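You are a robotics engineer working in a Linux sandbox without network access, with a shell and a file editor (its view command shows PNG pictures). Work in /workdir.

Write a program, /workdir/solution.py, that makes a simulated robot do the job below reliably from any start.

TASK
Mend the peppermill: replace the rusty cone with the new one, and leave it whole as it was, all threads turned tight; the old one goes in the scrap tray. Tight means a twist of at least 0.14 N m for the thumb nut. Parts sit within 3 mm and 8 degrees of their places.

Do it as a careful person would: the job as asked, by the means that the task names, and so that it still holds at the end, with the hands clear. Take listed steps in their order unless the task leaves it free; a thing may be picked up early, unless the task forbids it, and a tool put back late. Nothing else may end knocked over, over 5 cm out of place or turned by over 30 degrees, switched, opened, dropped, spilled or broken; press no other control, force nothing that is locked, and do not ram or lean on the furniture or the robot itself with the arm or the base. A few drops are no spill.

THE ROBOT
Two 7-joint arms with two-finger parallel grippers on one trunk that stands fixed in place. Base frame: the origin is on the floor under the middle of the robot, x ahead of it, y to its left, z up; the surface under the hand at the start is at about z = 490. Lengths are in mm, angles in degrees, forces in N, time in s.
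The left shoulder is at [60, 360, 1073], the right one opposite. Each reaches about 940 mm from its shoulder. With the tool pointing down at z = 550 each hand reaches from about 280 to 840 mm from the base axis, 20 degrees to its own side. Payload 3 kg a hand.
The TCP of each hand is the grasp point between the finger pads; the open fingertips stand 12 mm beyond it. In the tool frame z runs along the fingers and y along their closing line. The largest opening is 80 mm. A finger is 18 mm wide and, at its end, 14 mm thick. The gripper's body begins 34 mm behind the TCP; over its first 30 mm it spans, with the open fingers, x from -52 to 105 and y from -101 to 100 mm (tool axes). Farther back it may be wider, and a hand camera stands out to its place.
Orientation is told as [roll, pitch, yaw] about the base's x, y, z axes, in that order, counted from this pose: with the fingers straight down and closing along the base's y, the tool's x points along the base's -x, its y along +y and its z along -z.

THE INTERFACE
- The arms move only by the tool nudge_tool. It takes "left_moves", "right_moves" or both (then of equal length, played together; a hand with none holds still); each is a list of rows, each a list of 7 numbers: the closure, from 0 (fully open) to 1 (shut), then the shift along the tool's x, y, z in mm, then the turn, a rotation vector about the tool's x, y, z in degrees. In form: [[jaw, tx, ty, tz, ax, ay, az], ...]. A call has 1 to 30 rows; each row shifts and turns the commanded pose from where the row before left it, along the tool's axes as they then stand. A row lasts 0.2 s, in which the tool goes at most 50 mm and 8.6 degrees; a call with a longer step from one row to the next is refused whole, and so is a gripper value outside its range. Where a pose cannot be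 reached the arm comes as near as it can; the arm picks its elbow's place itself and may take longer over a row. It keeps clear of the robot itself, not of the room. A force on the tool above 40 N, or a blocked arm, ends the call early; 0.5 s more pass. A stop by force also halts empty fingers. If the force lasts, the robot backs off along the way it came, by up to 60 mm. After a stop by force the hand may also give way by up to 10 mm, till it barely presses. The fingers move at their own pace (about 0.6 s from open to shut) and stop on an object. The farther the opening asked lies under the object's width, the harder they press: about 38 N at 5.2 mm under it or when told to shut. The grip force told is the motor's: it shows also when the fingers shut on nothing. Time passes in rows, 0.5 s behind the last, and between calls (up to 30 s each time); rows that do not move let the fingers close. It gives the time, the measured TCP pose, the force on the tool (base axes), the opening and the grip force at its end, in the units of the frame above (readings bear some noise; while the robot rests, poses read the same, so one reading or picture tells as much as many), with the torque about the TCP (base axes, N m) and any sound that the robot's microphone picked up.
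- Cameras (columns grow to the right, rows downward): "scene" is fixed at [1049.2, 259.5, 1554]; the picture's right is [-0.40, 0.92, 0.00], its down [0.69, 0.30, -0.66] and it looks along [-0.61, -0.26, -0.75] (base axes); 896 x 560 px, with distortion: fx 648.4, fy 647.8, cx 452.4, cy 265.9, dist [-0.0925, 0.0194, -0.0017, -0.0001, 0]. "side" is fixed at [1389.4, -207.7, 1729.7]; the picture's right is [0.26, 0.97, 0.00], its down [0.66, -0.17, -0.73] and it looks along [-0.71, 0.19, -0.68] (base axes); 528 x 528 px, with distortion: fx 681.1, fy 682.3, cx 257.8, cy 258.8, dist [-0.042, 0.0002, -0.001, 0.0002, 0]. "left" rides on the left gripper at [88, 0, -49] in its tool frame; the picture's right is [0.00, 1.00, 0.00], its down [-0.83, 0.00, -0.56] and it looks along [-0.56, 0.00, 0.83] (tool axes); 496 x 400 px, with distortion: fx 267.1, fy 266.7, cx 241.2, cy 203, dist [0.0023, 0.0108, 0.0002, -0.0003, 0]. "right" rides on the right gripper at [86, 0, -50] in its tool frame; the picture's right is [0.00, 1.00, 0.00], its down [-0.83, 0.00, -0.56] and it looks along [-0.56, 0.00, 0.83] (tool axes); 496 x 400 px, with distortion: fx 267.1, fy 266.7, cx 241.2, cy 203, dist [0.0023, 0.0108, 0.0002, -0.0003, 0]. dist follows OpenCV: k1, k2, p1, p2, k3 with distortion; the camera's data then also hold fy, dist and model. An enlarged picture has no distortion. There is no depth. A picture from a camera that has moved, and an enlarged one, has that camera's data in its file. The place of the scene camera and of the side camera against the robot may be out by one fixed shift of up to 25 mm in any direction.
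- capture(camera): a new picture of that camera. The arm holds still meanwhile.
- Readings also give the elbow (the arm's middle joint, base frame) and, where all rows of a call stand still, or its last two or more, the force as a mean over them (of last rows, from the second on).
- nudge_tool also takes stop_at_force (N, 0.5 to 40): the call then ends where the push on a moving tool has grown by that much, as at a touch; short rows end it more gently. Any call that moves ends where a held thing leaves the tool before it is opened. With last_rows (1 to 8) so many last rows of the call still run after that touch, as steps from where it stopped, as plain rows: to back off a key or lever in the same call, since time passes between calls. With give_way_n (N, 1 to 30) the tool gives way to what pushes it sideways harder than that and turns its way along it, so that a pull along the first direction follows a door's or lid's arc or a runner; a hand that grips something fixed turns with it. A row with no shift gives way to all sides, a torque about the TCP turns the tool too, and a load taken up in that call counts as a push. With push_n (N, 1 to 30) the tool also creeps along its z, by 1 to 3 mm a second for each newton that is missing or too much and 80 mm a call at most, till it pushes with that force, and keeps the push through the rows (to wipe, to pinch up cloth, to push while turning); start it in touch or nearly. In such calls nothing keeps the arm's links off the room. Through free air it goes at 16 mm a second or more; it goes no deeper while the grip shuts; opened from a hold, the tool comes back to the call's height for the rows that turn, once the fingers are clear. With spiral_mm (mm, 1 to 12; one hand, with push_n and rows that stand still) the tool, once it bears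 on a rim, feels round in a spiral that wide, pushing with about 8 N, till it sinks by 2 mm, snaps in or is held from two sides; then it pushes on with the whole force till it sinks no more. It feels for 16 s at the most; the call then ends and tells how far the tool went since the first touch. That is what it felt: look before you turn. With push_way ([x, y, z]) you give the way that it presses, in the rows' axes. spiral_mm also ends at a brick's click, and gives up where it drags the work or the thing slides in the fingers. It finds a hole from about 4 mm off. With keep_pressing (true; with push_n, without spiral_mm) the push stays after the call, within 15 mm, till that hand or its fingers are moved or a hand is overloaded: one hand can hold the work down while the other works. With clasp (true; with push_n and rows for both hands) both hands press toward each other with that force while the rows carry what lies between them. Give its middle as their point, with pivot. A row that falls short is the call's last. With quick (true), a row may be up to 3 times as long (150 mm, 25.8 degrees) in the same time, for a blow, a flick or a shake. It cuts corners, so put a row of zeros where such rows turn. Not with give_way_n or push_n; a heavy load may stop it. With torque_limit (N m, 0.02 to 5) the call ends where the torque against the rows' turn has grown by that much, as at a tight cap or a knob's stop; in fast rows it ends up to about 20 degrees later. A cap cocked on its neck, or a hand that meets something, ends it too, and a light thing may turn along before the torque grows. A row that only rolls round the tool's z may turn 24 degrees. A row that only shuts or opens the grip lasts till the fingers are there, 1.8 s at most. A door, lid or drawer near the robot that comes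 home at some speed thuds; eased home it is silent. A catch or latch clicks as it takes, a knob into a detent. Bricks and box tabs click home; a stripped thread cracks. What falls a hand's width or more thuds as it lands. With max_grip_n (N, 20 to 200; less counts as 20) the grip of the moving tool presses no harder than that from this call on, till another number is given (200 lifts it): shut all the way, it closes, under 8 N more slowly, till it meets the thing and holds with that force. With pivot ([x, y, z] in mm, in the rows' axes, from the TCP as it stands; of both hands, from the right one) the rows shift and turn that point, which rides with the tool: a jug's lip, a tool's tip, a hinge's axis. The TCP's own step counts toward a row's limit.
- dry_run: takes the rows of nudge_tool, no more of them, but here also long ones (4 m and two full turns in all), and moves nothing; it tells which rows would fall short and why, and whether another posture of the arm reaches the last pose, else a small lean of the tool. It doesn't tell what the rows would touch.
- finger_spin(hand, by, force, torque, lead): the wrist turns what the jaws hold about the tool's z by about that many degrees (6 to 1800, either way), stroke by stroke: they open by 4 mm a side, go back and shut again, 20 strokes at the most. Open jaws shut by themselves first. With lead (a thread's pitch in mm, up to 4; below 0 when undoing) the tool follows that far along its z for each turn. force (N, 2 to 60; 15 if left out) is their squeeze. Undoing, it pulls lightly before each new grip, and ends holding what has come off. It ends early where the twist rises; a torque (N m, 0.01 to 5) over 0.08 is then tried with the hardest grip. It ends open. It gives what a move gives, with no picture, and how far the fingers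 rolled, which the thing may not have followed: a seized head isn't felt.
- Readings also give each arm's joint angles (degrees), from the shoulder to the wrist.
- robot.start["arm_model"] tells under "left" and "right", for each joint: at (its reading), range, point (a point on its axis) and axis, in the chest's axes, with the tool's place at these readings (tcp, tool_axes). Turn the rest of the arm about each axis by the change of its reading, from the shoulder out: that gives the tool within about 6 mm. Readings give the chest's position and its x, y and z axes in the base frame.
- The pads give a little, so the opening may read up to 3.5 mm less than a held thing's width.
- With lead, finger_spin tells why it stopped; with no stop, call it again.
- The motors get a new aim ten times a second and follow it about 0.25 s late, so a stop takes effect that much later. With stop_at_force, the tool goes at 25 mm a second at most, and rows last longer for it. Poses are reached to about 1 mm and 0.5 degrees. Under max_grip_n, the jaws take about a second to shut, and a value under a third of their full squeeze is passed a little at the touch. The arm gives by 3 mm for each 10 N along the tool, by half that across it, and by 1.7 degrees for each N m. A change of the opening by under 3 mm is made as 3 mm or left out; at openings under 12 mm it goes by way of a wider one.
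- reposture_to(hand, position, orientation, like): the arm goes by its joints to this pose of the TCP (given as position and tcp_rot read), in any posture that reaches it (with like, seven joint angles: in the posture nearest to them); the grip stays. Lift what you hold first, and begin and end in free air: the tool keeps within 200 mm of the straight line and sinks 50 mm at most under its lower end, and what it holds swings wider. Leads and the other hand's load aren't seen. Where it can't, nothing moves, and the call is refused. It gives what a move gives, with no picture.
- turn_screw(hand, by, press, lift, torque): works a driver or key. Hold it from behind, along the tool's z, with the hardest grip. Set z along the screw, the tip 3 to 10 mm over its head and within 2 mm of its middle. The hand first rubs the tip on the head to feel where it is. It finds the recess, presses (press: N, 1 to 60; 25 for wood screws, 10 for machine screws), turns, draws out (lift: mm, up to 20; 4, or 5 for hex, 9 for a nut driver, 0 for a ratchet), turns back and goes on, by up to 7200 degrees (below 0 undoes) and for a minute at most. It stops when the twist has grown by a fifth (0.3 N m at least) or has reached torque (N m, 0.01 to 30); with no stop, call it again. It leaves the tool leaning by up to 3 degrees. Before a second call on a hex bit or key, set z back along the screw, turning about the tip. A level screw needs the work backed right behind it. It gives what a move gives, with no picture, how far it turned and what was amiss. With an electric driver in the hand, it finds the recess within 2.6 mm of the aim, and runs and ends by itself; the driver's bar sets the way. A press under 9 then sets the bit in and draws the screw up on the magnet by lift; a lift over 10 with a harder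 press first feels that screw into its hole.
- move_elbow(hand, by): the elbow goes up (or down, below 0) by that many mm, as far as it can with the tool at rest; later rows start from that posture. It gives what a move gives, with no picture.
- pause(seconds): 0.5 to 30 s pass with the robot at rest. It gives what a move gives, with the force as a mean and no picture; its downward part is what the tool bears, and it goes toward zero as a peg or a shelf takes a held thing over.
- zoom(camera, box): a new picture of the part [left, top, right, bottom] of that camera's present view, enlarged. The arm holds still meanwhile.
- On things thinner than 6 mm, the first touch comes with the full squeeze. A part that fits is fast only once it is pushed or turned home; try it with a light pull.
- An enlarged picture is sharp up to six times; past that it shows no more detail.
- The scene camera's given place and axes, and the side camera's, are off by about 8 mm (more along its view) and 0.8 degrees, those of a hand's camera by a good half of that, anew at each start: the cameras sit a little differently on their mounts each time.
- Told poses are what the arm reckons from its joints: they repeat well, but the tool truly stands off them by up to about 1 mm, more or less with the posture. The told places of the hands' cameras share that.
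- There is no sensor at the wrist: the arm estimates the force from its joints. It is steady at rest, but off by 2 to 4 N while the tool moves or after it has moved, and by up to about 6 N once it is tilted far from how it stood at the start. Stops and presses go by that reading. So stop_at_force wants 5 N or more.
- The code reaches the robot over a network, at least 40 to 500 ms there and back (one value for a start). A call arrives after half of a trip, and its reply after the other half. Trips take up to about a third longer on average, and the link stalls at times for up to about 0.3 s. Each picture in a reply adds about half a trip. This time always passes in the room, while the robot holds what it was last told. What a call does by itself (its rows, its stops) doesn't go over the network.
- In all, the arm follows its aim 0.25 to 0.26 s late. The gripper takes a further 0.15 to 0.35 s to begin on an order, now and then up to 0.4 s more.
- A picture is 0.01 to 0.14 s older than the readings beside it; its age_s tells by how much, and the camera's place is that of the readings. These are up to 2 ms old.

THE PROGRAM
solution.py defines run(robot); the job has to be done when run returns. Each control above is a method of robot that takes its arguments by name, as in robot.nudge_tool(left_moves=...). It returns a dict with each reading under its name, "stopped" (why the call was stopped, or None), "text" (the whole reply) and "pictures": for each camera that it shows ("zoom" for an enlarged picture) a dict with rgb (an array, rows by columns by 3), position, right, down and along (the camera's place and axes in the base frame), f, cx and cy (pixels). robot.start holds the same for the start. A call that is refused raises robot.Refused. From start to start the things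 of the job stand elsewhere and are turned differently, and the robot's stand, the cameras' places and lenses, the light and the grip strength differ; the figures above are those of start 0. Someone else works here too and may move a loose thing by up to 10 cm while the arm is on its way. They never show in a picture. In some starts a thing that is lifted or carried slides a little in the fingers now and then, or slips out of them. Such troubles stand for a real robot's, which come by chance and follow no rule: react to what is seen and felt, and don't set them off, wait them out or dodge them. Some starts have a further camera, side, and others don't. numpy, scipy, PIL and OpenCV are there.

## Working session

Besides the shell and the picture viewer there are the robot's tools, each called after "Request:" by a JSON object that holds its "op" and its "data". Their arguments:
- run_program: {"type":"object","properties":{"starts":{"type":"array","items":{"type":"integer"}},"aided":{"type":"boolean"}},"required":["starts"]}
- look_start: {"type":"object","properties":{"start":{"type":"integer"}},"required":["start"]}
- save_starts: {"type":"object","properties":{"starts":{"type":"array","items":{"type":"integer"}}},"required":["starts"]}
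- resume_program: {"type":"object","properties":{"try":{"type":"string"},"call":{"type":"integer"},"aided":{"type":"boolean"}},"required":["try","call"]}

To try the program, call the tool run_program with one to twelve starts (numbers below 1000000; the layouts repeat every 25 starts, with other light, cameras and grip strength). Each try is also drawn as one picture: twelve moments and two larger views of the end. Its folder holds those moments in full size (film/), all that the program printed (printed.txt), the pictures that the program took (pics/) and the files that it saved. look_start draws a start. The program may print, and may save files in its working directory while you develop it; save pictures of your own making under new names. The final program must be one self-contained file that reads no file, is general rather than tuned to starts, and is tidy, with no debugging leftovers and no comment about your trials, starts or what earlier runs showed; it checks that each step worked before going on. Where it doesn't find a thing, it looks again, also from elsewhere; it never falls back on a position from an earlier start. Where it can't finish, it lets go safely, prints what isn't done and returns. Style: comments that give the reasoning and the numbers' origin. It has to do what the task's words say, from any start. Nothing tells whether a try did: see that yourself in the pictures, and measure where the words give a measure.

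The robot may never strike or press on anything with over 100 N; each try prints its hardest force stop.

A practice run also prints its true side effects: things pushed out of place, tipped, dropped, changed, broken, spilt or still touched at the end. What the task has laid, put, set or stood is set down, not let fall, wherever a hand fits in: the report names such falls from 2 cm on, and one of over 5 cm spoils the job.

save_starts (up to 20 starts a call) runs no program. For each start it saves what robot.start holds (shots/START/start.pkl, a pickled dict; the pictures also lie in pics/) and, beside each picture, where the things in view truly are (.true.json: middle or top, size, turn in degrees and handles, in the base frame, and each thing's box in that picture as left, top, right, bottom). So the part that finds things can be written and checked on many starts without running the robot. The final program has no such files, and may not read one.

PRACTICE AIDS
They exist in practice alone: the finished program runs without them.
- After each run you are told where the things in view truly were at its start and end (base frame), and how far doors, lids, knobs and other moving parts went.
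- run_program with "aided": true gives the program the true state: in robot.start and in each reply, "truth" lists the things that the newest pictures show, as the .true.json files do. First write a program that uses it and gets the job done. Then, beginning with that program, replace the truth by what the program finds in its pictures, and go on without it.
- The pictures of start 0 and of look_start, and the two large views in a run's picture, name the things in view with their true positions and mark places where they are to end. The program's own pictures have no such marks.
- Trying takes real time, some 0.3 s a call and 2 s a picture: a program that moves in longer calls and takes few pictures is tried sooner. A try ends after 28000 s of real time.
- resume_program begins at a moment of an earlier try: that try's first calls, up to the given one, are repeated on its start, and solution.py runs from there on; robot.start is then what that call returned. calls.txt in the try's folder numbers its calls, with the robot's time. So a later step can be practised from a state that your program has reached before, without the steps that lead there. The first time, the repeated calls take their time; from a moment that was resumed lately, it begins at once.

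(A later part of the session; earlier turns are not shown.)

```bash
cd /workdir; cat src/a_geometry.py src/b_models.py src/b2_parts.py
```

```text
"""Mend the peppermill with the left arm and its hand camera.

The mill is a stack on a fixed spindle: cone, bridge, setting wheel, crank, thumb nut. Only the
nut has a thread. The program unscrews it, lays the upper four parts out on the table, stands the
rusty cone in the scrap tray, and builds the stack up again over the new cone.

The metal parts mirror their surroundings, so their colour says little. They are found by their
edges instead: a model of each thing is fitted to the edges in enlarged pictures. Lengths are in
mm and angles in degrees; a pose is a 4 x 4 matrix from a thing's own frame to the base frame.
"""
import contextlib
import itertools
import math
from dataclasses import dataclass

import cv2
import numpy as np
from scipy.ndimage import map_coordinates
from scipy.spatial.transform import Rotation


class Failure(Exception):
    """A step cannot be finished."""


class Setback(Exception):
    """A step went wrong in a way that a new look and a new attempt may mend."""


# ---------------------------------------------------------------------------------------- poses

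def shift(x=0.0, y=0.0, z=0.0):
    pose = np.eye(4)
    pose[:3, 3] = x, y, z
    return pose


def turn(x=0.0, y=0.0, z=0.0):
    """The pose that turns by this rotation vector."""
    pose = np.eye(4)
    pose[:3, :3] = cv2.Rodrigues(np.radians([x, y, z]))[0]
    return pose


def apply(pose, points):
    return np.asarray(points) @ pose[:3, :3].T + pose[:3, 3]


def varied(pose, change):
    """The pose shifted by change[:3] along its own axes and turned by change[3:] about them."""
    return pose @ shift(*change[:3]) @ turn(*change[3:6])


def wrap(angle, period=360.0):
    return (angle + period / 2) % period - period / 2


def bearing(vector):
    return math.degrees(math.atan2(vector[1], vector[0]))


def tilt(pose):
    return math.degrees(math.acos(np.clip(pose[2, 2], -1, 1)))


def apart(a, b):
    """The level distance between two poses."""
    return float(np.linalg.norm(a[:2, 3] - b[:2, 3]))


inv = np.linalg.inv


# --------------------------------------------------------------------------------------- shapes

def segment(a, b, step):
    """Points and directions along a straight edge."""
    count = max(1, round(np.linalg.norm(b - a) / step))
    return a + (np.arange(count)[:, None] + 0.5) / count * (b - a), np.tile(b - a, (count, 1))


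class Lathe:
    """A turned body. Its profile lists (radius, height) upward; rings are its sharp edges."""

    def __init__(self, profile, rings, bore=-np.inf, at=(0.0, 0.0), outline=True):
        self.radii, self.heights = np.array(profile, float).T
        self.rings, self.bore, self.outline = rings, bore, outline
        self.at = np.array([*at, 0.0])

    def gap(self, points):
        """Roughly the distance of points from the body; below zero inside it."""
        x, y, z = np.moveaxis(points - self.at, -1, 0)
        r = np.hypot(x, y)
        return np.maximum.reduce([r - np.interp(z, self.heights, self.radii), self.bore - r,
                                  self.heights[0] - z, z - self.heights[-1]])

    def _arc(self, radius, height, a):
        return (self.at + np.c_[radius * np.cos(a), radius * np.sin(a), 0 * a + height],
                np.c_[-np.sin(a), np.cos(a), 0 * a])

    def _circle(self, radius, height, step):
        count = max(8, int(2 * np.pi * radius / step))
        return self._arc(radius, height, np.linspace(0, 2 * np.pi, count, endpoint=False))

    def surface(self, step):
        count = 2 + int((self.heights[-1] - self.heights[0]) / step)
        heights = np.linspace(self.heights[0], self.heights[-1], count)
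        return np.vstack([self._circle(np.interp(z, self.heights, self.radii), z, step)[0]
                          for z in heights])

    def edges(self, eye, step):
        """Points and directions of the rings, and of the outline as seen from the eye."""
        found = [self._circle(radius, height, step) for radius, height in self.rings]
        if not self.outline:
            return found
        x, y, z = eye - self.at
        toward, slopes = math.atan2(y, x), np.diff(self.radii) / np.diff(self.heights)
        # The line of sight grazes each face of the profile this far round from the eye's side.
        grazes = np.arccos(np.clip((self.radii[1:] + slopes * (z - self.heights[1:]))
                                   / max(math.hypot(x, y), 1e-6), -1, 1))
        for k, side in itertools.product(range(len(slopes)), (-1, 1)):
            ends = np.c_[self.radii, self.heights][k:k + 2]
            if 0 < grazes[k] < np.pi:
                a = toward + side * grazes[k]
                found.append(segment(*(self.at + [r * np.cos(a), r * np.sin(a), h]
                                       for r, h in ends), step))
            # From one face to the next, the outline runs along the corner between them.
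            radius, height = ends[0]
            if k and slopes[k] < slopes[k - 1] and (radius, height) not in self.rings:
                a = np.arange(*sorted(grazes[k - 1:k + 1]), step / radius)
                found.append(self._arc(radius, height, toward + side * a))
        return found


class Block:
    """A box between two corners; lines lists its sharp edges as pairs of end points."""

    def __init__(self, low, high, lines=()):
        self.low, self.high = np.minimum(low, high), np.maximum(low, high)
        self.lines = np.array(lines, float)

    def gap(self, points):
        return np.maximum(self.low - points, points - self.high).max(axis=-1)

    def outside(self, point):
        """The same for one point, as seen from above."""
        return np.maximum(self.low - point, point - self.high)[:2].max()

    def surface(self, step):
        ticks = [np.linspace(a, b, 2 + int((b - a) / step)) for a, b in zip(self.low, self.high)]
        points = np.stack(np.meshgrid(*ticks), -1).reshape(-1, 3)
        return points[self.gap(points) > -1e-6]

    def edges(self, eye, step):
        return [segment(a, b, step) for a, b in self.lines]


class Shape:
    """A thing as a set of pieces; step is the spacing of the points taken along its edges."""

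    def __init__(self, step, *pieces):
        self.step, self.pieces = step, pieces
        self.points = np.vstack([piece.surface(min(4 * step, 8.0)) for piece in pieces])
        self.middle = (self.points.min(axis=0) + self.points.max(axis=0)) / 2
        self.size = float(np.linalg.norm(self.points - self.middle, axis=1).max())

    def gap(self, points):
        return np.min([piece.gap(points) for piece in self.pieces], axis=0)

    def hides(self, points, eye):
        """Which points the shape hides from the eye, all in the shape's own frame."""
        rays = eye - points
        length = np.linalg.norm(rays, axis=1, keepdims=True)
        rays = rays / length
        # Each ray is probed inside the shape's bounding ball, most finely near its start.
        nearest = ((self.middle - points) * rays).sum(axis=1, keepdims=True)
        first = np.clip(nearest - self.size, 0.4, length)
        last = np.clip(nearest + self.size, 0.4, length)
        t = first + (last - first) * np.linspace(0, 1, 24) ** 1.5
        return (self.gap(points[:, None] + t[..., None] * rays[:, None]) < -0.2).any(axis=1)

    def edges(self, eye, coarse=1.0):
        """Points and directions of the edges that can be seen from the eye."""
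        found = [e for piece in self.pieces for e in piece.edges(eye, self.step * coarse)]
        points, directions = (np.vstack(column) for column in zip(*found))
        seen = ~self.hides(points, eye)
        return points[seen], directions[seen]


def rails(x0, x1, half, z):
    """The two long edges of a bar along x."""
    return [[(x0, y, z), (x1, y, z)] for y in (-half, half)]


def frame(half_x, half_y, z, corner):
    """The four sides of a rectangle, short of its rounded corners."""
    return (rails(corner - half_x, half_x - corner, half_y, z)
            + [[(x, corner - half_y, z), (x, half_y - corner, z)] for x in (-half_x, half_x)])


# Sizes are measured on the things themselves, in enlarged pictures from several sides. Each
# frame has its origin on the axis at the thing's foot, z upward and x along the bar or arm.
RIM, SPINDLE_TIP, BOARD_THICKNESS, TRAY_FLOOR = 118.0, 164.0, 14.0, 4.0
HOPPER_RADIUS, KNOB = 52.0, 80.0
MILL = Shape(
    3.0,
    Lathe([(22, 85), (40, 98), (52, 114), (52, RIM)], [(52, RIM), (46, RIM)], outline=False),
    Block((-64, -64, 0), (64, 64, 85), frame(64, 64, 85, 8)),
    Lathe([(4, RIM), (4, SPINDLE_TIP)], [], outline=False))
TRAY = Shape(
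    3.0,
    *(Block((s * 41.6, -55, 0), (s * 45.3, 55, 21.8),
            [[(s * x, -45, 21.8), (s * x, 45, 21.8)] for x in (41.6, 45.3)]) for s in (-1, 1)),
    *(Block((-45, s * 51.6, 0), (45, s * 55.2, 21.8),
            [[(-35, s * y, 21.8), (35, s * y, 21.8)] for y in (51.6, 55.2)]) for s in (-1, 1)))
TRAY_INSIDE = Block((-41.6, -51.6, TRAY_FLOOR), (41.6, 51.6, 21.8))
CONE = Shape(
    0.8,
    Lathe([(16.7, 0), (16.7, 4), (8.4, 23.5), (7.5, 24.5), (7.5, 42.9), (6.5, 44)],
          [(16.7, 0), (7.5, 42.9), (6.5, 44), (4.3, 44)], bore=4.3))
BRIDGE = Shape(
    1.0,
    Lathe([(14.5, 0), (14.5, 12.2), (14, 13)],
          [(14.5, 0.2), (14.5, 12.2), (14, 13), (9, 13), (8.2, 11.6)], bore=8.2),
    Block((-56, -10.9, 0), (56, 10.9, 6), rails(-52, 52, 10.9, 6) + rails(-52, 52, 10.9, 0.2)
          + [[(x, -7, z), (x, 7, z)] for x in (-56, 56) for z in (0.2, 6)]))
WHEEL = Shape(
    1.0,
    Lathe([(18, 0), (18, 9.3), (17.4, 10)],
          [(18, 0.5), (18, 9.3), (17.4, 10), (5.15, 10), (4.35, 9.15)], bore=4.35))
CRANK = Shape(
    1.0,
    Lathe([(11.85, 0), (11.85, 13.2), (11.4, 14)],
          [(11.85, 0.4), (11.85, 13.2), (11.4, 14), (5.05, 14), (4.3, 13.15)], bore=4.3),
    Block((12, -6.35, 3.0), (86, 6.35, 6.3), rails(12, 76, 6.35, 6.3)),
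    Lathe([(3.5, 6.3), (11.1, 27), (10.8, 35.5), (4.9, 40.6)], [(10.8, 35.5), (4.9, 40.6)],
          at=(KNOB, 0)))
NUT = Shape(
    0.7,
    Lathe([(13.6, 0), (13.6, 14.5), (13.4, 15.5), (10.8, 18.5), (8.8, 20.4), (5.5, 21.7),
           (2, 22.3)], [(5.1, 0), (13.45, 1.1), (13.4, 15.5)]))

PADS_OFF = 0.37   # the pads' middle plane lies this far along the tool's y


def fingers(opening):
    """The dark finger pads in the tool frame, with the edges that the hand camera sees."""
    pads = []
    for side in (-1, 1):
        inner, outer = (PADS_OFF + side * (opening / 2 + d) for d in (0.0, 9.3))
        first, last = inner + side * 2, outer - side * 2
        pads.append(Block((-9, inner, -5.85), (9, outer, 9), [
            [(9, first, 9), (9, last, 9)], [(9, first, -5.85), (9, last, -5.85)],
            [(-9, first, -5.85), (-9, last, -5.85)], [(9, outer, -5), (9, outer, 8)]]))
    return Shape(0.5, *pads)


def finger_blocks(opening):
    """The whole fingers in the tool frame; they thicken outward toward the palm."""
    return [Block((-half, side * opening / 2, z0), (half, side * (opening / 2 + thick), z1))
            for side in (-1, 1) for half, thick, z0, z1 in ((9, 15, -6, 12), (11, 27, -34, -6))]


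# The rest of the hand, each part grown by 6 mm for safety: palm, cameras on both sides, wrist.
PALM = Shape(2.0, Block((-38, -107, -110), (38, 107, -28)), Block((-58, -30, -110), (113, 30, -28)),
             Block((-80, -30, -110), (0, 30, -46)), Block((-90, -90, -240), (90, 90, -105)))
BOARD = Shape(10.0, Block((-215, -150, 0), (215, 150, BOARD_THICKNESS)))


@dataclass(eq=False)
class Thing:
    name: str
    shape: Shape
    rests: list           # the ways it lies on a level surface, as (pose, period of its yaw)
    seat: float = 0.0     # the height of its foot in the mill
    period: int = 360     # the turn after which it looks the same on the spindle
    grip: float = 0.0     # the TCP's height over its foot
    skews: tuple = tuple(range(0, 360, 15))   # yaws of the tool against it that the fingers fit
    handles: tuple = ()   # (point, axis) of each shank or bar by which it can be carried

    def rest(self, pose):
        """The way of lying that is nearest to this pose, and the period of its yaw."""
        return max(self.rests, key=lambda rest: rest[0][2, :3] @ pose[2, :3])

    def span(self, hold):
        """Middle and width of what is between the pads; they give by 0.8 mm in all."""
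        x, y, z = apply(hold, self.shape.points).T
        y = y[(abs(x) < 9) & (abs(y) < 30) & (abs(z - 3) < 9)]
        return ((y.max() + y.min()) / 2, y.max() - y.min() - 0.8) if len(y) else (0.0, 0.0)


UPRIGHT = np.eye(4)
# A fallen cone lies on the rim of its skirt and the end of its neck, 104 degrees from upright.
CONE_RESTS = [(UPRIGHT, 0), (shift(z=17) @ turn(y=104), 360)]
NUT_RESTS = [(UPRIGHT, 0), (shift(z=22.3) @ turn(x=180), 0), (shift(z=13.6) @ turn(y=90), 360)]
CRANK_RESTS = [(shift(z=0.8) @ turn(y=2.5), 360),
               *((shift(z=11.85) @ turn(x=roll), 360) for roll in (85, -85))]
# The wheel is the same on both faces.
WHEEL_RESTS = [(UPRIGHT, 0), (shift(z=18) @ turn(y=90), 180)]
BRIDGE_RESTS = [(UPRIGHT, 180), (shift(z=13) @ turn(x=180), 180)]

# The fingertips stand 12 mm beyond the TCP and are kept 1.5 mm or more over the part's foot.
# Bridge and cones are held higher, so that the palm stays over the spindle's tip.
X, Z = 0, 2
nut = Thing('thumb nut', NUT, NUT_RESTS, 156.0, 15, 14.5, handles=[((0, 0, 8), Z)])
crank = Thing('crank', CRANK, CRANK_RESTS, 142.0, 360, 13.5, (0, -20, 20),
              [((KNOB, 0, 31), Z), ((0, 0, 9), Z), ((45, 0, 4.7), X)])
wheel = Thing('setting wheel', WHEEL, WHEEL_RESTS, 132.0, 45, 13.5, handles=[((0, 0, 5), Z)])
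bridge = Thing('bridge', BRIDGE, BRIDGE_RESTS, RIM, 180, 14.5, (0, 180),
               [((x, 0, 3), X) for x in (0, 27, -27, 46, -46)])
old_cone = Thing('rusty cone', CONE, CONE_RESTS, 88.0, 15, 45.0, handles=[((0, 0, 39), Z)])
new_cone = Thing('new cone', CONE, CONE_RESTS, 88.0, 15, 45.0, handles=[((0, 0, 39), Z)])
tray = Thing('scrap tray', TRAY, [(UPRIGHT, 180)])
NUT_WIDTH = 26.2   # the opening that is read when the pads hold the nut
PITCH = 1.25       # of the spindle's M8 thread
THREAD = 7.5       # how far the nut rises from its seat till it is free
```

```bash
cd /workdir; cat src/c_vision.py src/d_arm.py
```

```text
# --------------------------------------------------------------------------------------- vision

class View:
    """A picture with its camera. error leads from the camera's told pose to its true one."""

    def __init__(self, picture, error=np.eye(4)):
        self.told = shift(*picture['position'])
        self.told[:3, :3] = np.array([picture[k] for k in ('right', 'down', 'along')]).T
        self.pose = self.told @ error
        self.focal = np.array([picture['f'], picture.get('fy', picture['f'])])
        self.centre = np.array([picture['cx'], picture['cy']])
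        self.rgb = np.ascontiguousarray(picture['rgb'])
        if picture.get('dist') is not None:
            matrix = np.vstack([np.c_[np.diag(self.focal), self.centre], [0, 0, 1]])
            self.rgb = cv2.undistort(self.rgb, matrix, np.array(picture['dist'], float))
        self.limit = np.array(self.rgb.shape[1::-1]) - 1
        smooth = cv2.GaussianBlur(self.rgb.astype(np.float32), (0, 0), 1.0)
        self.gy, self.gx = np.gradient(smooth, axis=(0, 1))
        # Most pixels show no edge, so the median slope is that of the grain.
        self.grain = max(1.5, 2.5 * float(np.median(np.sqrt((self.gx**2 + self.gy**2).sum(2)))))
        self.fields = {}
        self.screens = []   # (shape, pose) of known things that may hide others

    def pixels(self, local):
        """The pixels of points that are given in the camera's frame."""
        return self.centre + self.focal * local[..., :2] / np.maximum(local[..., 2:], 1.0)

    def at_height(self, pixels, height):
        rays = np.c_[(pixels - self.centre) / self.focal, np.ones(len(pixels))]
        rays = rays @ self.pose[:3, :3].T
        return self.pose[:3, 3] + rays * (height - self.pose[2, 3]) / rays[:, 2:]

    def scale(self, point):
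        """Pixels per mm at a point."""
        return self.focal[0] / max(apply(inv(self.pose), point)[2], 1.0)

    def shows(self, pixels):
        return ((pixels > 2) & (pixels < self.limit - 2)).all(axis=-1)

    def colours(self, points):
        u, v = np.moveaxis(self.pixels(apply(inv(self.pose), points)), -1, 0)
        return np.stack([map_coordinates(self.rgb[..., c].astype(np.float32), [v, u], order=1)
                         for c in range(3)], -1)

    def field(self, blur):
        """Edge directions as complex numbers of twice the angle, whatever the contrast."""
        if blur not in self.fields:
            xx, yy, xy = ((a * b).sum(2) for a, b in
                          ((self.gx, self.gx), (self.gy, self.gy), (self.gx, self.gy)))
            level = cv2.dilate(xx + yy, np.ones((5, 5))) + self.grain**2
            parts = [cv2.GaussianBlur(v / level, (0, 0), blur) for v in (xx - yy, 2 * xy)]
            self.fields[blur] = np.pad(parts[0] + 1j * parts[1], 1).astype(np.complex64)
        return self.fields[blur]

    def outline(self, shape, local, coarse=1.0):
        """The edges of a shape posed in the camera's frame: points, pixels, pixel normals."""
        points, directions = shape.edges(inv(local)[:3, 3], coarse)
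        for screen, pose in self.screens:
            camera = inv(pose) @ self.pose
            seen = ~screen.hides(apply(camera @ local, points), camera[:3, 3])
            points, directions = points[seen], directions[seen]
        pixels = self.pixels(apply(local, points))
        along = self.pixels(apply(local, points + 1e-3 * directions)) - pixels
        along /= np.linalg.norm(along, axis=1, keepdims=True) + 1e-12
        return points, pixels, along[:, ::-1] * [1, -1]

    def in_sight(self, shape, pose):
        """The share of a shape's edges that is in the picture and not behind other things."""
        local = inv(self.pose) @ pose
        return (self.shows(self.outline(shape, local)[1]).sum()
                / max(len(shape.edges(inv(local)[:3, 3])[0]), 1))

    def edges_near(self, pixels, normals, reach):
        """The offset of the likeliest edge along each normal, and its weight from 0 to 1."""
        t = np.arange(-math.ceil(reach) - 1.0, math.ceil(reach) + 1.5, 0.5)
        spots = (pixels[:, None] + t[:, None] * normals[:, None]).astype(np.float32)
        gx, gy = (cv2.remap(g, spots, None, cv2.INTER_LINEAR) for g in (self.gx, self.gy))
        across = ((gx * normals[:, :1, None] + gy * normals[:, 1:, None]) ** 2).sum(2)
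        total = (gx**2 + gy**2).sum(2)
        before, here, after = across[:, :-2], across[:, 1:-1], across[:, 2:]
        # An edge counts if it runs within 25 degrees of the model's.
        peak = (here >= before) & (here > after) & (here > 0.82 * total[:, 1:-1])
        weight = peak * here / (here + self.grain**2)
        best = (np.arange(len(pixels)), (weight * np.exp(-(t[1:-1] / reach) ** 2)).argmax(1))
        a, b, c = before[best], here[best], after[best]
        offset = t[1:-1][best[1]] + 0.25 * (a - c) / np.minimum(a - 2 * b + c, -1e-6)
        return np.clip(offset, t[0], t[-1]), weight[best] * self.shows(pixels)


def fit(sights, place, spread, reaches=(1.5, 1.0, 0.6, 0.4)):
    """Find the parameters that lay the shapes' edges on those of the pictures.

    sights lists (view, shape); place(parameters) gives each shape's pose in its camera's frame;
    spread is how far each parameter is expected to lie from zero. Each round looks for edges
    within its reach, in mm. Returns the parameters and the share of the edges that was found.
    """
    spread = np.array(spread, float)
    x = np.zeros(len(spread))
    for reach in reaches:
        matches = []
        for (view, shape), local in zip(sights, place(x)):
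            scale = view.focal[0] / max(apply(local, shape.middle)[2], 1.0)
            points, pixels, normals = view.outline(shape, local)
            if len(points) < 20:
                return x, 0.0
            offset, weight = view.edges_near(pixels, normals, max(reach * scale, 4 * reach))
            # The models are good to about 0.15 mm, the edges in a picture to half a pixel.
            matches.append((view, points, pixels + offset[:, None] * normals, normals, weight,
                            max(0.15 * scale, 0.5)))

        def misfit(x):
            return np.concatenate([
                ((view.pixels(apply(local, points)) - target) * normals).sum(1) / noise
                for (view, points, target, normals, _, noise), local in zip(matches, place(x))])

        found = np.concatenate([m[4] for m in matches])
        # Neighbouring points share their errors: a picture counts as 25 independent ones.
        worth = np.concatenate([m[4] * 25 / len(m[4]) for m in matches])
        error = misfit(x)
        slopes = np.array([(misfit(x + d) - error) / 0.01 for d in 0.01 * np.eye(len(x))]).T
        step = np.zeros(len(x))
        for _ in range(6):
            weight = worth / (1 + ((error + slopes @ step) / (3 * reach)) ** 2)
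            step = -np.linalg.solve(slopes.T @ (weight[:, None] * slopes) + np.diag(spread**-2),
                                    slopes.T @ (weight * error) + x * spread**-2)
        x = x + step
    return x, float(np.mean(found * (abs(misfit(x)) < 2)))


def refine(view, shape, pose, spread, axes=np.eye(3)):
    """Fit one pose. spread holds for shifts along and turns about the axes (base by default)."""
    def moved(x):
        return (shift(*(pose[:3, 3] + axes @ x[:3])) @ turn(*(axes @ x[3:]))
                @ shift(*-pose[:3, 3]) @ pose)
    camera = inv(view.pose)
    x, share = fit([(view, shape)], lambda x: [camera @ moved(x)], spread)
    return share, moved(x)


def scan(view, shape, poses, half, ways=np.eye(3)[:2]):
    """Slide the shape from each pose by up to half along two ways; the best places come first."""
    camera, hits = inv(view.pose), []
    for pose in poses:
        middle = apply(pose, shape.middle)
        scale = view.scale(middle)
        blur = max(1.0, round(0.6 * min(shape.step, 1.5) * scale * 2) / 2)
        points, pixels, normals = view.outline(shape, camera @ pose, coarse=2.0)
        if len(points) < 20:
            continue
        ticks = np.linspace(-half, half, 1 + 2 * math.ceil(half * scale / blur / 1.2))
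        slides = np.stack(np.meshgrid(ticks, ticks), -1).reshape(-1, 2) @ ways
        local = (apply(camera @ pose, points) + (slides @ camera[:3, :3].T)[:, None])
        spots = np.clip(view.pixels(local.astype(np.float32)) + 1.5, 0, view.limit + 2).astype(int)
        wanted = (normals[:, 0] - 1j * normals[:, 1]) ** 2 / len(points)
        score = (view.field(blur)[spots[..., 1], spots[..., 0]] @ wanted.astype(np.complex64)).real
        hits.append((float(score.max()) * math.sqrt(blur), shift(*slides[score.argmax()]) @ pose))
    return [pose for _, pose in sorted(hits, key=lambda hit: -hit[0])]


def locate(view, shape, poses, half, spread, axes=np.eye(3), tries=3):
    """The best fit (share of edges found, pose) near the poses, sliding in the axes' x-y plane."""
    hits = scan(view, shape, poses, half, axes.T[:2])[:tries]
    return max((refine(view, shape, pose, spread, axes) for pose in hits),
               key=lambda hit: hit[0], default=(0.0, poses[0]))


def blue_bowls(view):
    """Where the mill's blue hopper may be, as rough middles of its rim; the largest comes first."""
    red, green, blue = np.moveaxis(cv2.blur(view.rgb, (3, 3)) + 6.0, -1, 0)
    mask = ((blue > 1.3 * green) & (blue > 1.6 * red)).astype(np.uint8)
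    mask = cv2.morphologyEx(mask, cv2.MORPH_OPEN, np.ones((3, 3)))
    count, labels, stats, middles = cv2.connectedComponentsWithStats(mask)
    found, used = [], np.zeros(count, bool)
    for label in sorted(range(1, count), key=lambda k: -stats[k, cv2.CC_STAT_AREA])[:5]:
        if used[label] or stats[label, cv2.CC_STAT_AREA] < 60:
            continue
        # Bridge and crank cut the bowl into several patches.
        near = np.linalg.norm(middles - middles[label], axis=1) < stats[label, 2:4].max()
        used |= near
        rows, columns = np.nonzero(near[labels] & (labels > 0))
        rays = np.c_[(np.c_[columns, rows] - view.centre) / view.focal, np.ones(len(rows))]
        rays /= np.linalg.norm(rays, axis=1, keepdims=True)
        # Seen head-on from any side, the bowl is as wide as its rim, which gives its distance.
        facing = Rotation.align_vectors([[0, 0, 1]], [rays.mean(axis=0)])[0]
        rays = facing.apply(rays)
        middle, radius = cv2.minEnclosingCircle((rays[:, :2] / rays[:, 2:]).astype(np.float32))
        local = facing.inv().apply([*middle, 1.0]) * HOPPER_RADIUS / radius
        found.append(apply(view.pose, local))
    # The job is set out on a table in front of the robot.
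    return [rim for rim in found if 250 < rim[0] < 1150 and abs(rim[1]) < 750 and rim[2] > 450]


def oddities(view, size, height):
    """Where unknown things stand out from the ground, as points at a height, and how much."""
    scale = view.focal[0] / (view.pose[2, 3] - height)
    ground = cv2.medianBlur(view.rgb, min(2 * int(1.75 * size * scale) + 1, 255))
    odd = np.abs(np.log((view.rgb + 12.0) / (ground + 12.0))).max(axis=2).astype(np.float32)
    known = np.zeros(odd.shape, np.uint8)
    for shape, pose in view.screens:
        for piece in shape.pieces:
            pixels = view.pixels(apply(inv(view.pose) @ pose, piece.surface(8.0)))
            cv2.fillConvexPoly(known, cv2.convexHull(pixels.clip(-9999, 9999).astype(np.int32)), 1)
    odd[cv2.dilate(known, np.ones((7, 7))) > 0] = 0
    # The opening takes out what is as thin as a groove in the table.
    odd = cv2.morphologyEx(odd, cv2.MORPH_OPEN, np.ones((3, 3)))
    odd = cv2.GaussianBlur(odd, (0, 0), 5 * scale)
    window = np.ones((1 + 2 * int(min(size, 30) * scale),) * 2)
    # The grain of the wood differs from its surroundings by up to a fifth.
    rows, columns = np.nonzero((odd == cv2.dilate(odd, window)) & (odd > 0.22))
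    return view.at_height(np.c_[columns, rows], height), odd[rows, columns]


# ------------------------------------------------------------------------------------------ arm

DOWN = np.diag([-1.0, 1.0, -1.0, 1.0])   # the tool at roll, pitch and yaw zero


def tool(position, yaw, lean=(0.0, 0.0)):
    """A tool pose: fingers down, turned by yaw, then leaned by a level rotation vector."""
    return shift(*position) @ turn(*lean) @ turn(z=yaw) @ DOWN


class Arm:
    """One arm. Rows count from the commanded pose, so that is kept here as aim."""

    def __init__(self, robot, side):
        self.robot, self.side = robot, side
        self.shoulder = np.array([60.0, 360.0 if side == 'left' else -360.0, 1073.0])
        low, high = robot.start['arm_model'][side]['range'][6]
        self.roll_middle, self.roll_half = (low + high) / 2, (high - low) / 2
        self.read(robot.start)
        self.aim = self.pose
        self.asked = min(self.opening, 80.0)

    def read(self, reply):
        angles = reply[f'{self.side}_tcp_rot']
        self.pose = shift(*reply[f'{self.side}_position'])
        self.pose[:3, :3] = Rotation.from_euler('xyz', angles, degrees=True).as_matrix()
        self.pose = self.pose @ DOWN
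        self.opening = reply[f'{self.side}_opening']
        self.force = np.array(reply[f'{self.side}_wrist_force'])
        self.torque = np.array(reply[f'{self.side}_wrist_torque'])

    def middle_yaw(self, position):
        """The yaw at which the last joint is in the middle of its range."""
        return bearing(position - self.shoulder) + self.roll_middle

    def coordinates(self, pose):
        """Position, yaw and lean of a pose, with the yaw counted as the last joint runs."""
        axis = np.cross([0, 0, -1], pose[:3, 2])
        lean = axis[:2] / max(np.linalg.norm(axis), 1e-9) * tilt(pose @ DOWN)
        middle = self.middle_yaw(pose[:3, 3])
        yaw = bearing((turn(*-lean) @ pose @ DOWN)[:3, 0])
        return np.array([*pose[:3, 3], middle + wrap(yaw - middle), *lean])

    def slack(self, pose):
        """How far a pose lies within reach.

        By the arm's model the wrist is 210 mm behind the TCP and 88 mm off the tool's axis, and
        the stretched arm carries it 719 mm from the shoulder.
        """
        behind = pose[:3, 3] - 210 * pose[:3, 2] - self.shoulder
        along = behind @ pose[:3, 2]
        return 719 - math.hypot(along, math.sqrt(behind @ behind - along**2) - 88)

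    def reaches(self, pose):
        off = abs(self.coordinates(pose)[3] - self.middle_yaw(pose[:3, 3]))
        return self.slack(pose) > 0 and off < self.roll_half - 12

    def within_reach(self, pose, margin=12.0):
        """The pose, drawn in level toward the shoulder as far as needed."""
        while self.slack(pose) < margin and apart(pose, shift(*self.shoulder)) > 300:
            inward = (self.shoulder - pose[:3, 3])[:2]
            pose = shift(*(2 * inward / np.linalg.norm(inward))) @ pose
        return pose

    def play(self, poses, **options):
        """Run one row to each pose. Returns why the arm stopped short, or None."""
        for first in range(0, len(poses), 30):
            rows = []
            for pose in poses[first:first + 30]:
                step = inv(self.aim) @ pose
                angles = Rotation.from_matrix(step[:3, :3]).as_rotvec(degrees=True)
                rows.append([1 - self.asked / 80, *step[:3, 3].tolist(), *angles.tolist()])
                self.aim = pose
            reply = self.robot.nudge_tool(**{f'{self.side}_moves': rows}, **options)
            self.read(reply)
            if reply['stopped'] or 'push_n' in options:
                self.aim = self.pose
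            if reply['stopped']:
                return reply['stopped']
        return None

    def line(self, start, goal, step=45.0, angle=8.0):
        """Poses from start to goal, with a shorter step at each end for a gentle start and stop."""
        a, b = self.coordinates(start), self.coordinates(goal)
        swing = abs(b[3] - a[3]) + np.linalg.norm(b[4:] - a[4:])
        count = math.ceil(max(np.linalg.norm(b[:3] - a[:3]) / step, swing / angle, 1e-6))
        shares = np.append((np.arange(count) + 0.5) / count, 1.0)
        return [tool(c[:3], c[3], c[4:]) for c in a + shares[:, None] * (b - a)]

    def move(self, *goals):
        """Go through free air, resting at each goal so that the lagging arm cuts no corner."""
        poses = []
        for start, goal in zip((self.aim, *goals), goals):
            if not np.allclose(start, goal, atol=0.01):
                poses += self.line(start, goal) + [goal]
        stopped = self.play(poses + [goals[-1]])
        # One reading may be a millimetre short of settled, but their mean is the true aim.
        aim, reading = self.coordinates(self.aim), self.coordinates(self.pose)
        c = aim + (reading - aim) * (0.2 if np.abs(reading - aim).max() < 3 else 1.0)
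        self.aim = tool(c[:3], c[3], c[4:])
        return stopped

    def feel(self, goal, force=6.0, speed=25.0):
        """Go slowly toward the goal until the push grows by force. Returns why it stopped."""
        poses = self.line(self.aim, goal, step=speed * 0.2, angle=2.0)
        stopped = self.play(poses, stop_at_force=force)
        way = goal[:3, 3] - poses[0][:3, 3]
        if stopped and np.linalg.norm(way) > 0.1:
            # The aim now lies on the line, as far along as the tool got.
            left = (goal[:3, 3] - self.pose[:3, 3]) @ way / (way @ way)
            self.aim = shift(*(-left * way)) @ goal
        return stopped

    def grip(self, opening):
        """Set the fingers in a call of its own: they begin late, and must be done before a move."""
        self.asked = opening
        self.play([self.aim])
```

```bash
cd /workdir; cat src/e_eyes.py
```

```text
# ------------------------------------------------------------------------- seeing and getting about

FOUND = 0.45   # the share of a model's edges that has to show for a thing to count as found
GLIMPSED = 0.3   # the same between the fingers, where the picture's edge cuts off a part of it
LOOK_HEIGHT = RIM + 120.0   # the TCP over the mill's foot for a look: any held part clears the tip


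class Bench:
    """What is known of the things on the table, and the looks and paths that go with it."""

    def __init__(self, robot):
        self.robot = robot
        self.arm = Arm(robot, 'left')
        self.lens = View(robot.start['pictures']['left'])
        self.mount = inv(self.arm.pose) @ self.lens.told
        self.error = np.eye(4)
        self.mill = self.board = None
        self.stack = {}    # the parts on the spindle, each with its pose in the mill's frame
        self.loose = {}    # the things on the table, each with its pose
        self.lost = {}     # the things that have to be looked for, each with its last known place
        self.held = None   # the part in the fingers
        self.hold = None   # its pose in the tool frame
        self.grip_width = 0.0
        self.nut_bias = None   # how much too high the pictures show the nut
        self.bare = None   # gives the distance from points to the edge of the bare table top
        self.spots = []    # where a part may be laid

    def place(self, part):
        return self.mill @ self.stack[part]

    def things(self, but=()):
        """Shape and pose of everything that stands on the table or sits on the spindle."""
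        known = [(part.shape, self.place(part)) for part in self.stack if part not in but]
        known += [(thing.shape, pose) for thing, pose in self.loose.items() if thing not in but]
        return known + [(shape, pose) for shape, pose in ((MILL, self.mill), (BOARD, self.board))
                        if pose is not None and shape not in but]

    def table(self):
        return self.mill[2, 3] - BOARD_THICKNESS

    def clearance(self, pose, opening, load=True):
        """The least gap between the hand at this pose, with its load, and anything else."""
        points = [PALM.points] + [block.surface(6.0) for block in finger_blocks(opening)]
        if self.held and load:
            points.append(apply(self.hold, self.held.shape.points))
        points = apply(pose, np.vstack(points))
        return min([points[:, 2].min() - self.table()]
                   + [shape.gap(apply(inv(at), points)).min() for shape, at in self.things()])

    def move(self, *goals):
        self.heed(self.arm.move(*goals))

    def heed(self, stopped):
        """After a move that had to run to its end."""
        self.check_fingers()
        if stopped:
            raise Setback(f'the arm was stopped: {stopped}')

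    def check_fingers(self):
        if self.held and self.arm.opening < self.grip_width - 4:
            part, self.held = self.held, None
            self.lost[part] = self.arm.pose[:3, 3]
            raise Setback(f'the {part.name} slipped out of the fingers')

    def travel(self, goal):
        """Up, across and down. It crosses as low as is safe, so that a slip would fall little."""
        ends = (self.arm.aim, goal)
        opening = max(self.arm.opening, self.arm.asked)
        lowest = max(pose[2, 3] for pose in ends)
        for height in np.arange(lowest, max(lowest, self.mill[2, 3] + 280) + 1, 15):
            a, b = (self.arm.within_reach(shift(z=height - pose[2, 3]) @ pose, 0) for pose in ends)
            if all(self.clearance(pose, opening) > 10 for pose in self.arm.line(a, b, step=20)):
                break
        self.move(a, b, goal)

    def look(self, points, margin, but=()):
        """An enlarged picture that shows these points and margin mm around them."""
        local = apply(inv(self.arm.pose @ self.mount @ self.error), points)
        pixels = self.lens.pixels(local)
        extra = margin * self.lens.focal[0] / max(local[:, 2].mean(), 50.0)
        low = np.clip(pixels.min(axis=0) - extra, 0, self.lens.limit)
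        high = np.clip(pixels.max(axis=0) + extra, 0, self.lens.limit)
        # The box keeps the picture's proportions, and more than six times shows nothing new.
        half = self.lens.limit / 2 * np.clip(((high - low) / self.lens.limit).max(), 1 / 6, 1)
        middle = np.clip((low + high) / 2, half, self.lens.limit - half)
        box = np.round([*(middle - half), *(middle + half)]).astype(int).tolist()
        view = View(self.robot.zoom(camera='left', box=box)['pictures']['zoom'], self.error)
        view.screens = [(Shape(4.0, *finger_blocks(self.arm.opening)), self.arm.pose)]
        view.screens += [(shape, pose) for shape, pose in self.things(but) if shape is not BOARD]
        if self.held and self.held not in but:
            view.screens.append((self.held.shape, self.arm.pose @ self.hold))
        return view

    def vantage(self, point, height, swing=0.0):
        """A tool pose from which the camera, 88 mm behind the TCP, sees the point well."""
        yaw = bearing(point - self.arm.shoulder) + swing
        return self.arm.within_reach(tool(point + [0, 0, height], yaw))

    # ----- the mill

    def spot_mill(self, view, height=None):
        """The mill's pose from its blue bowl and its edges; its yaw is good up to quarter turns."""
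        best = (0.0, None)
        eye = view.pose[:3, 3]
        for rim in blue_bowls(view):
            if height is None:
                stretches = np.arange(0.86, 1.07, 0.02)
            else:
                stretches = [(height + RIM - eye[2]) / (rim[2] - eye[2])]
            poses = [shift(*(eye + (rim - eye) * stretch)) @ shift(z=-RIM) @ turn(z=yaw)
                     for stretch in stretches for yaw in range(0, 90, 5)]
            spread = [5, 5, 10 if height is None else 0.3, 0.1, 0.1, 5]
            best = max(best, locate(view, MILL, poses, 9, spread, tries=5), key=lambda hit: hit[0])
        return best[1] if best[0] > 0.35 else None

    def first_sight(self):
        """Find the mill from high up: where the cameras first showed blue, else all over."""
        height = self.arm.pose[2, 3]
        guesses = [rim for picture in self.robot.start['pictures'].values()
                   for rim in blue_bowls(View(picture))[:1]]
        for x, y, *_ in guesses + [(x, y) for x in (700, 500) for y in (150, -100, 400)]:
            self.move(self.arm.within_reach(tool((x - 60, y, height), 0)))
            picture = self.robot.capture(camera='left')['pictures']['left']
            for rim in blue_bowls(View(picture)):
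                view = self.look([rim - [0, 0, 20]], 115)
                pose = self.spot_mill(view)
                if pose is not None:
                    return view, pose
        raise Failure('the mill was not found')

    def calibrate(self):
        """Find the mill and, together with it, how the camera truly sits on the hand.

        The camera may be 12 mm off its told place, and a bore leaves a play of 0.4 mm. Views of
        the mill from three sides show the level part of that error and the camera's turn; the
        finger pads show the part along the fingers.
        """
        view, pose = self.first_sight()
        self.mill = pose
        views, poses = [view], [pose]
        for swing in (0, 130, -130):
            over = self.mill[:3, 3] + [0, 0, LOOK_HEIGHT + 15]
            self.travel(self.arm.within_reach(tool(over, self.arm.middle_yaw(over) + swing)))
            view = self.look(self.mill_top(), 25, but=[MILL])
            pose = self.spot_mill(view)
            if pose is None or apart(pose, self.mill) > 35:
                raise Setback('the mill was not where it had been seen')
            views.append(view)
            poses.append(pose)

        # A first guess: the shift of the camera that makes the views agree on the mill's place.
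        rows = [np.c_[np.eye(3), -view.told[:3, :3]] for view in views] + [np.eye(6)[3:] / 20]
        guess = np.linalg.lstsq(np.vstack(rows), np.concatenate([p[:3, 3] for p in poses]
                                                                + [np.zeros(3)]), rcond=None)[0]
        mill, error = shift(*guess[:3]) @ turn(z=bearing(pose[:3, 0])), shift(*guess[3:])
        sights = [(view, MILL) for view in views]
        spread = [8, 8, 8, 0.7, 0.7, 0.7, 8, 8, 8, 0.02, 0.02, 3]

        def place(x):
            camera = inv(varied(error, x[:6]))
            return [camera @ (inv(view.told) @ varied(mill, x[6:]) if shape is MILL
                              else inv(self.mount)) for view, shape in sights]

        x, _ = fit(sights, place, spread, (4, 3, 2, 1, 0.6))
        mill, error = varied(mill, x[6:]), varied(error, x[:6])

        self.error = error
        self.travel(self.arm.within_reach(tool(over, self.arm.middle_yaw(over))))
        rises = []
        for opening in (20.0, 40.0):
            self.arm.grip(opening)
            pads = fingers(self.arm.opening)
            view = self.look(apply(self.arm.pose, pads.points), 14)
            view.screens = []
            starts = [shift(z=dz) @ self.arm.pose for dz in np.arange(-14, 14.1, 0.5)]
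            share, pose = locate(view, pads, starts, 1.5, [1, 1, 3, 0.1, 0.1, 0.1])
            if share < FOUND:
                raise Setback('the finger pads were not seen')
            rises.append(pose[2, 3] - self.arm.pose[2, 3])
            sights.append((view, pads))
        # Pads that seem too high mean a camera, and with it a mill, that lie lower.
        lower = shift(z=-np.mean(rises))
        mill, error = lower @ mill, inv(view.told) @ lower @ view.told @ error
        x, share = fit(sights, place, spread)
        if share < FOUND:
            raise Setback('the views of the mill disagree')
        self.mill, self.error = self.level(varied(mill, x[6:])), varied(error, x[:6])

    @staticmethod
    def level(pose):
        return shift(*pose[:3, 3]) @ turn(z=bearing(pose[:3, 0]))

    def mill_top(self):
        return apply(self.mill, [(x, y, 85) for x in (-64, 64) for y in (-64, 64)]
                     + [(0, 0, SPINDLE_TIP + 14)])

    def see_mill(self):
        """Renew the mill's pose from where the hand is. Returns the picture."""
        view = self.look(self.mill_top(), 3, but=[MILL])
        poses = [self.mill @ turn(z=yaw) for yaw in (0, -4, 4, -8, 8, -12, 12)]
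        share, pose = locate(view, MILL, poses, 5, [3, 3, 0.3, 0.05, 0.05, 5], tries=2)
        if share < FOUND:
            self.find_mill_again()
            raise Setback('the mill had been moved')
        self.mill = self.level(pose)
        return view

    def find_mill_again(self):
        self.move(self.arm.within_reach(shift(z=self.mill[2, 3] + 300 - self.arm.aim[2, 3])
                                        @ self.arm.aim))
        for swing in (0, -100, 70):
            self.travel(self.vantage(self.mill[:3, 3], 330, swing))
            view = self.look([self.mill[:3, 3] + [0, 0, RIM]], 200, but=[MILL, *self.stack])
            pose = self.spot_mill(view, self.mill[2, 3])
            if pose is not None:
                old = bearing(self.mill[:3, 0])
                self.mill = shift(*pose[:3, 3]) @ turn(z=old + wrap(bearing(pose[:3, 0]) - old, 90))
                return
        raise Failure('the mill was not found again')

    def see_on_spindle(self, view, part, yaws, rises):
        """The best fit of a part on the spindle: share of edges found, pose in the mill's frame."""
        screens = view.screens
        view.screens = [s for s in screens if s[0] not in (part.shape, MILL)] + [(MILL, self.mill)]
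        poses = [self.mill @ shift(z=part.seat + rise) @ turn(z=yaw)
                 for yaw in yaws for rise in rises]
        # A loose crank sags by some degrees, the other parts stay level.
        lean = 2.5 if part is crank else 0.5
        share, pose = locate(view, part.shape, poses, 0.3, [0.2, 0.2, 1, lean, lean, 4])
        view.screens = screens
        local = inv(self.mill) @ pose
        return share, shift(z=local[2, 3]) @ turn(z=bearing(local[:3, 0]))

    def see_nut(self):
        """Renew the mill's pose and the nut's height on it. Returns its rise over the seat."""
        share, pose = self.see_on_spindle(self.see_mill(), nut, [0], np.arange(-1, 10, 0.4))
        if share < GLIMPSED:
            if self.rise() > THREAD - 2:   # so far up, it may have fallen off
                self.lost[nut] = self.mill[:3, 3]
                del self.stack[nut]
            raise Setback('the thumb nut was not seen on the spindle')
        if self.nut_bias is None:   # at the first look it is still tight on its seat
            self.nut_bias = pose[2, 3] - nut.seat
        self.stack[nut] = shift(z=-self.nut_bias) @ pose
        return self.rise()

    def rise(self):
        return self.stack[nut][2, 3] - nut.seat

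    def see_crank(self):
        """Renew the crank's yaw. The nut or a finger may hide its arm, so try other sides."""
        sweep = apply(self.mill, [(x, y, crank.seat + 20) for x in (-75, 75) for y in (-75, 75)])
        for swing in (None, 100, -60):
            if swing:
                self.travel(self.vantage(self.mill[:3, 3], LOOK_HEIGHT + 15, swing))
            view = self.look(sweep, 0, but=[crank])
            share, pose = self.see_on_spindle(view, crank, range(0, 360, 3), [0])
            if share > FOUND:
                self.stack[crank] = shift(z=crank.seat) @ turn(z=bearing(pose[:3, 0]))
                return
        raise Setback('the crank was not seen on the spindle')

    def see_hold(self):
        """Renew the held part's pose. Between the pads it can slide, and swing about their line."""
        part, pose = self.held, self.arm.pose @ self.hold
        points = part.shape.points[np.hypot(*part.shape.points[:, :2].T) < 60]
        view = self.look(apply(pose, points), 8, but=[part])
        axes = self.arm.pose[:3, [2, 0, 1]]
        share, seen = refine(view, part.shape, pose, [0.5, 0.5, 0.5, 2, 0.5, 1], axes)
        poses = [self.arm.pose @ turn(y=swing) @ self.hold for swing in range(-18, 19, 3)]
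        other, slid = locate(view, part.shape, poses, 7, [3, 3, 0.5, 2, 0.5, 4], axes)
        if other > share + 0.05:
            share, seen = other, slid
        if share < GLIMPSED:
            raise Setback(f'the {part.name} was not seen in the fingers')
        self.hold = inv(self.arm.pose) @ seen

    # ----- the table

    def survey(self):
        """Find the green board, and map the bare table top between it and the robot."""
        x, y, top = self.mill[:3, 3]
        self.travel(tool((x - 230, y + 40, top + 380), 0))
        view = View(self.robot.capture(camera='left')['pictures']['left'], self.error)
        cell, origin = 4.0, np.array([x - 400, y - 480])
        grid = origin + cell * np.stack(np.meshgrid(np.arange(190), np.arange(240)), -1)

        def colours(height):
            return np.log(view.colours(np.dstack([grid, 0 * grid[..., 0] + height])) + 4)

        red, green, blue = np.moveaxis(colours(top), -1, 0)
        mask = ((green - red > 0.15) & (green - blue > -0.1)).astype(np.uint8)
        patches = cv2.findContours(cv2.morphologyEx(mask, cv2.MORPH_OPEN, np.ones((3, 3))),
                                   cv2.RETR_EXTERNAL, cv2.CHAIN_APPROX_NONE)[0]
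        patches = [patch for patch in patches if cv2.contourArea(patch) * cell**2 > 4000]
        if not patches:
            raise Setback('the board was not seen')
        middle, sides, yaw = cv2.minAreaRect(np.vstack(patches))
        self.board = (shift(*(origin + cell * np.array(middle)), self.table())
                      @ turn(z=yaw if sides[0] > sides[1] else yaw + 90))

        # Bare wood is what looks like the strip just around the board; its grooves are narrow.
        colour = cv2.medianBlur(colours(self.table()), 5)
        gap = BOARD.gap(apply(inv(self.board), np.dstack([grid, 0 * red + top - 1])))
        unlike = colour - np.median(colour[(gap > 20) & (gap < 60)], axis=0)
        wood = ((abs(unlike[..., 0] - unlike[..., 1]) < 0.12) & (abs(unlike[..., 1]) < 0.4)
                & (abs(unlike[..., 1] - unlike[..., 2]) < 0.25) & (gap > 0))
        room = cell * cv2.distanceTransform(np.pad(wood, 1).astype(np.uint8), cv2.DIST_L2, 3)
        self.bare = lambda points: map_coordinates(
            room, ((points[:, :2] - origin) / cell + 1).T[::-1], order=1)
        # The robot's side of the mill comes first: a part that rolls off there stays in reach.
        self.spots = sorted(grid[::4, ::4][room[1:-1:4, 1:-1:4] > 40],
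                            key=lambda spot: np.linalg.norm(spot - [x - 150, y + 40]))

    # ----- loose things

    def floors(self, thing, point):
        """The heights on which a thing may rest near a point that is good to about 20 mm."""
        edge = BOARD.pieces[0].outside(apply(inv(self.board), point))
        heights = [height for height, there in ((self.mill[2, 3], edge < 30),
                                                (self.table(), edge > -20)) if there]
        if thing is not tray and self.over_tray(point):
            return [self.loose[tray][2, 3] + TRAY_FLOOR]
        return heights

    def over_tray(self, point):
        return tray in self.loose and TRAY_INSIDE.outside(apply(inv(self.loose[tray]), point)) < 0

    def see_close(self, thing, pose, half):
        """The thing's pose within half mm of this one, from an enlarged picture, or None."""
        rest, period = thing.rest(pose)
        view = self.look(apply(pose, thing.shape.points), half, but=[thing])
        yaw = bearing((pose @ inv(rest))[:3, 0])
        poses = [shift(*pose[:2, 3], floor) @ turn(z=yaw + swing) @ rest
                 for floor in self.floors(thing, apply(pose, thing.shape.middle))
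                 for swing in (np.arange(-16, 17, 4) if period else [0])]
        lean = 3.0 if period else 0.3
        share, pose = locate(view, thing.shape, poses, half, [5, 5, 0.5, lean, lean, 5])
        return pose if share > FOUND and view.in_sight(thing.shape, pose) > 0.5 else None

    def see_lying(self, thing, point):
        """The thing's pose if it lies at about this point, turned any way; else None."""
        shape = thing.shape
        view = self.look([point], 2 * shape.size + 5, but=[thing])
        hits = [(FOUND, None)]
        for rest, period in thing.rests:
            centred = shift(*-apply(rest, shape.middle)[:2]) @ rest
            poses = [shift(*point[:2], floor) @ turn(z=yaw) @ centred
                     for floor in self.floors(thing, point)
                     for yaw in np.arange(0, period or 1, 300 / shape.size)]
            lean = 3.0 if period else 0.3
            share, pose = locate(view, shape, poses, shape.size, [5, 5, 1, lean, lean, 8], tries=4)
            points = apply(pose, shape.points)
            if view.in_sight(shape, pose) > 0.6 and all(
                    other.gap(apply(inv(at), points)).min() > -3
                    for other, at in self.things(but=[BOARD])):
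                hits.append((share, pose))
        pose = max(hits, key=lambda hit: hit[0])[1]
        return None if pose is None else self.see_close(thing, pose, 4)

    def search(self, thing, around):
        """Look for a thing near a point from two sides, then farther out."""
        self.loose.pop(thing, None)
        self.lost[thing] = around
        outer = [(0, 250), (0, -250), (-220, 0), (200, 0), (-220, 300), (-220, -300)]
        for offset, swing in itertools.product([(0, 0)] + outer, (0, -130)):
            middle = np.array([*(around[:2] + offset), self.mill[2, 3]])
            if not 300 < apart(shift(*middle), shift(*self.arm.shoulder)) < 1000:
                continue
            self.travel(self.vantage(middle, 300, swing))
            points, strength = oddities(self.look([middle], 1000), thing.shape.size, middle[2] + 8)
            distance = np.linalg.norm(points - middle, axis=1)
            order = np.argsort(-np.minimum(strength, 0.8) / (100 + distance))
            for point in points[order][distance[order] < 270][:10]:
                pose = self.see_lying(thing, point)
                if pose is not None:
                    self.loose[thing] = pose
                    del self.lost[thing]
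                    return
        raise Failure(f'the {thing.name} was not found')

    def find_lost(self, part):
        """A part that slipped may have slid back down the spindle, or lie on the table."""
        last = self.lost[part]
        self.arm.grip(40.0)
        if apart(shift(*last), self.mill) < 100:
            self.travel(self.vantage(self.mill[:3, 3], LOOK_HEIGHT))
            self.see_mill()
            sweep = np.vstack([apply(self.mill @ shift(z=part.seat) @ turn(z=yaw), part.shape.points)
                               for yaw in range(0, 360, 90)])
            yaws = range(0, part.period, 3) if part in (crank, bridge) else [0]
            share, pose = self.see_on_spindle(self.look(sweep, 10), part, yaws,
                                              [0] if part is crank else range(10))
            if share > FOUND:
                self.stack[part] = pose
                del self.lost[part]
                return
        self.search(part, last)
```

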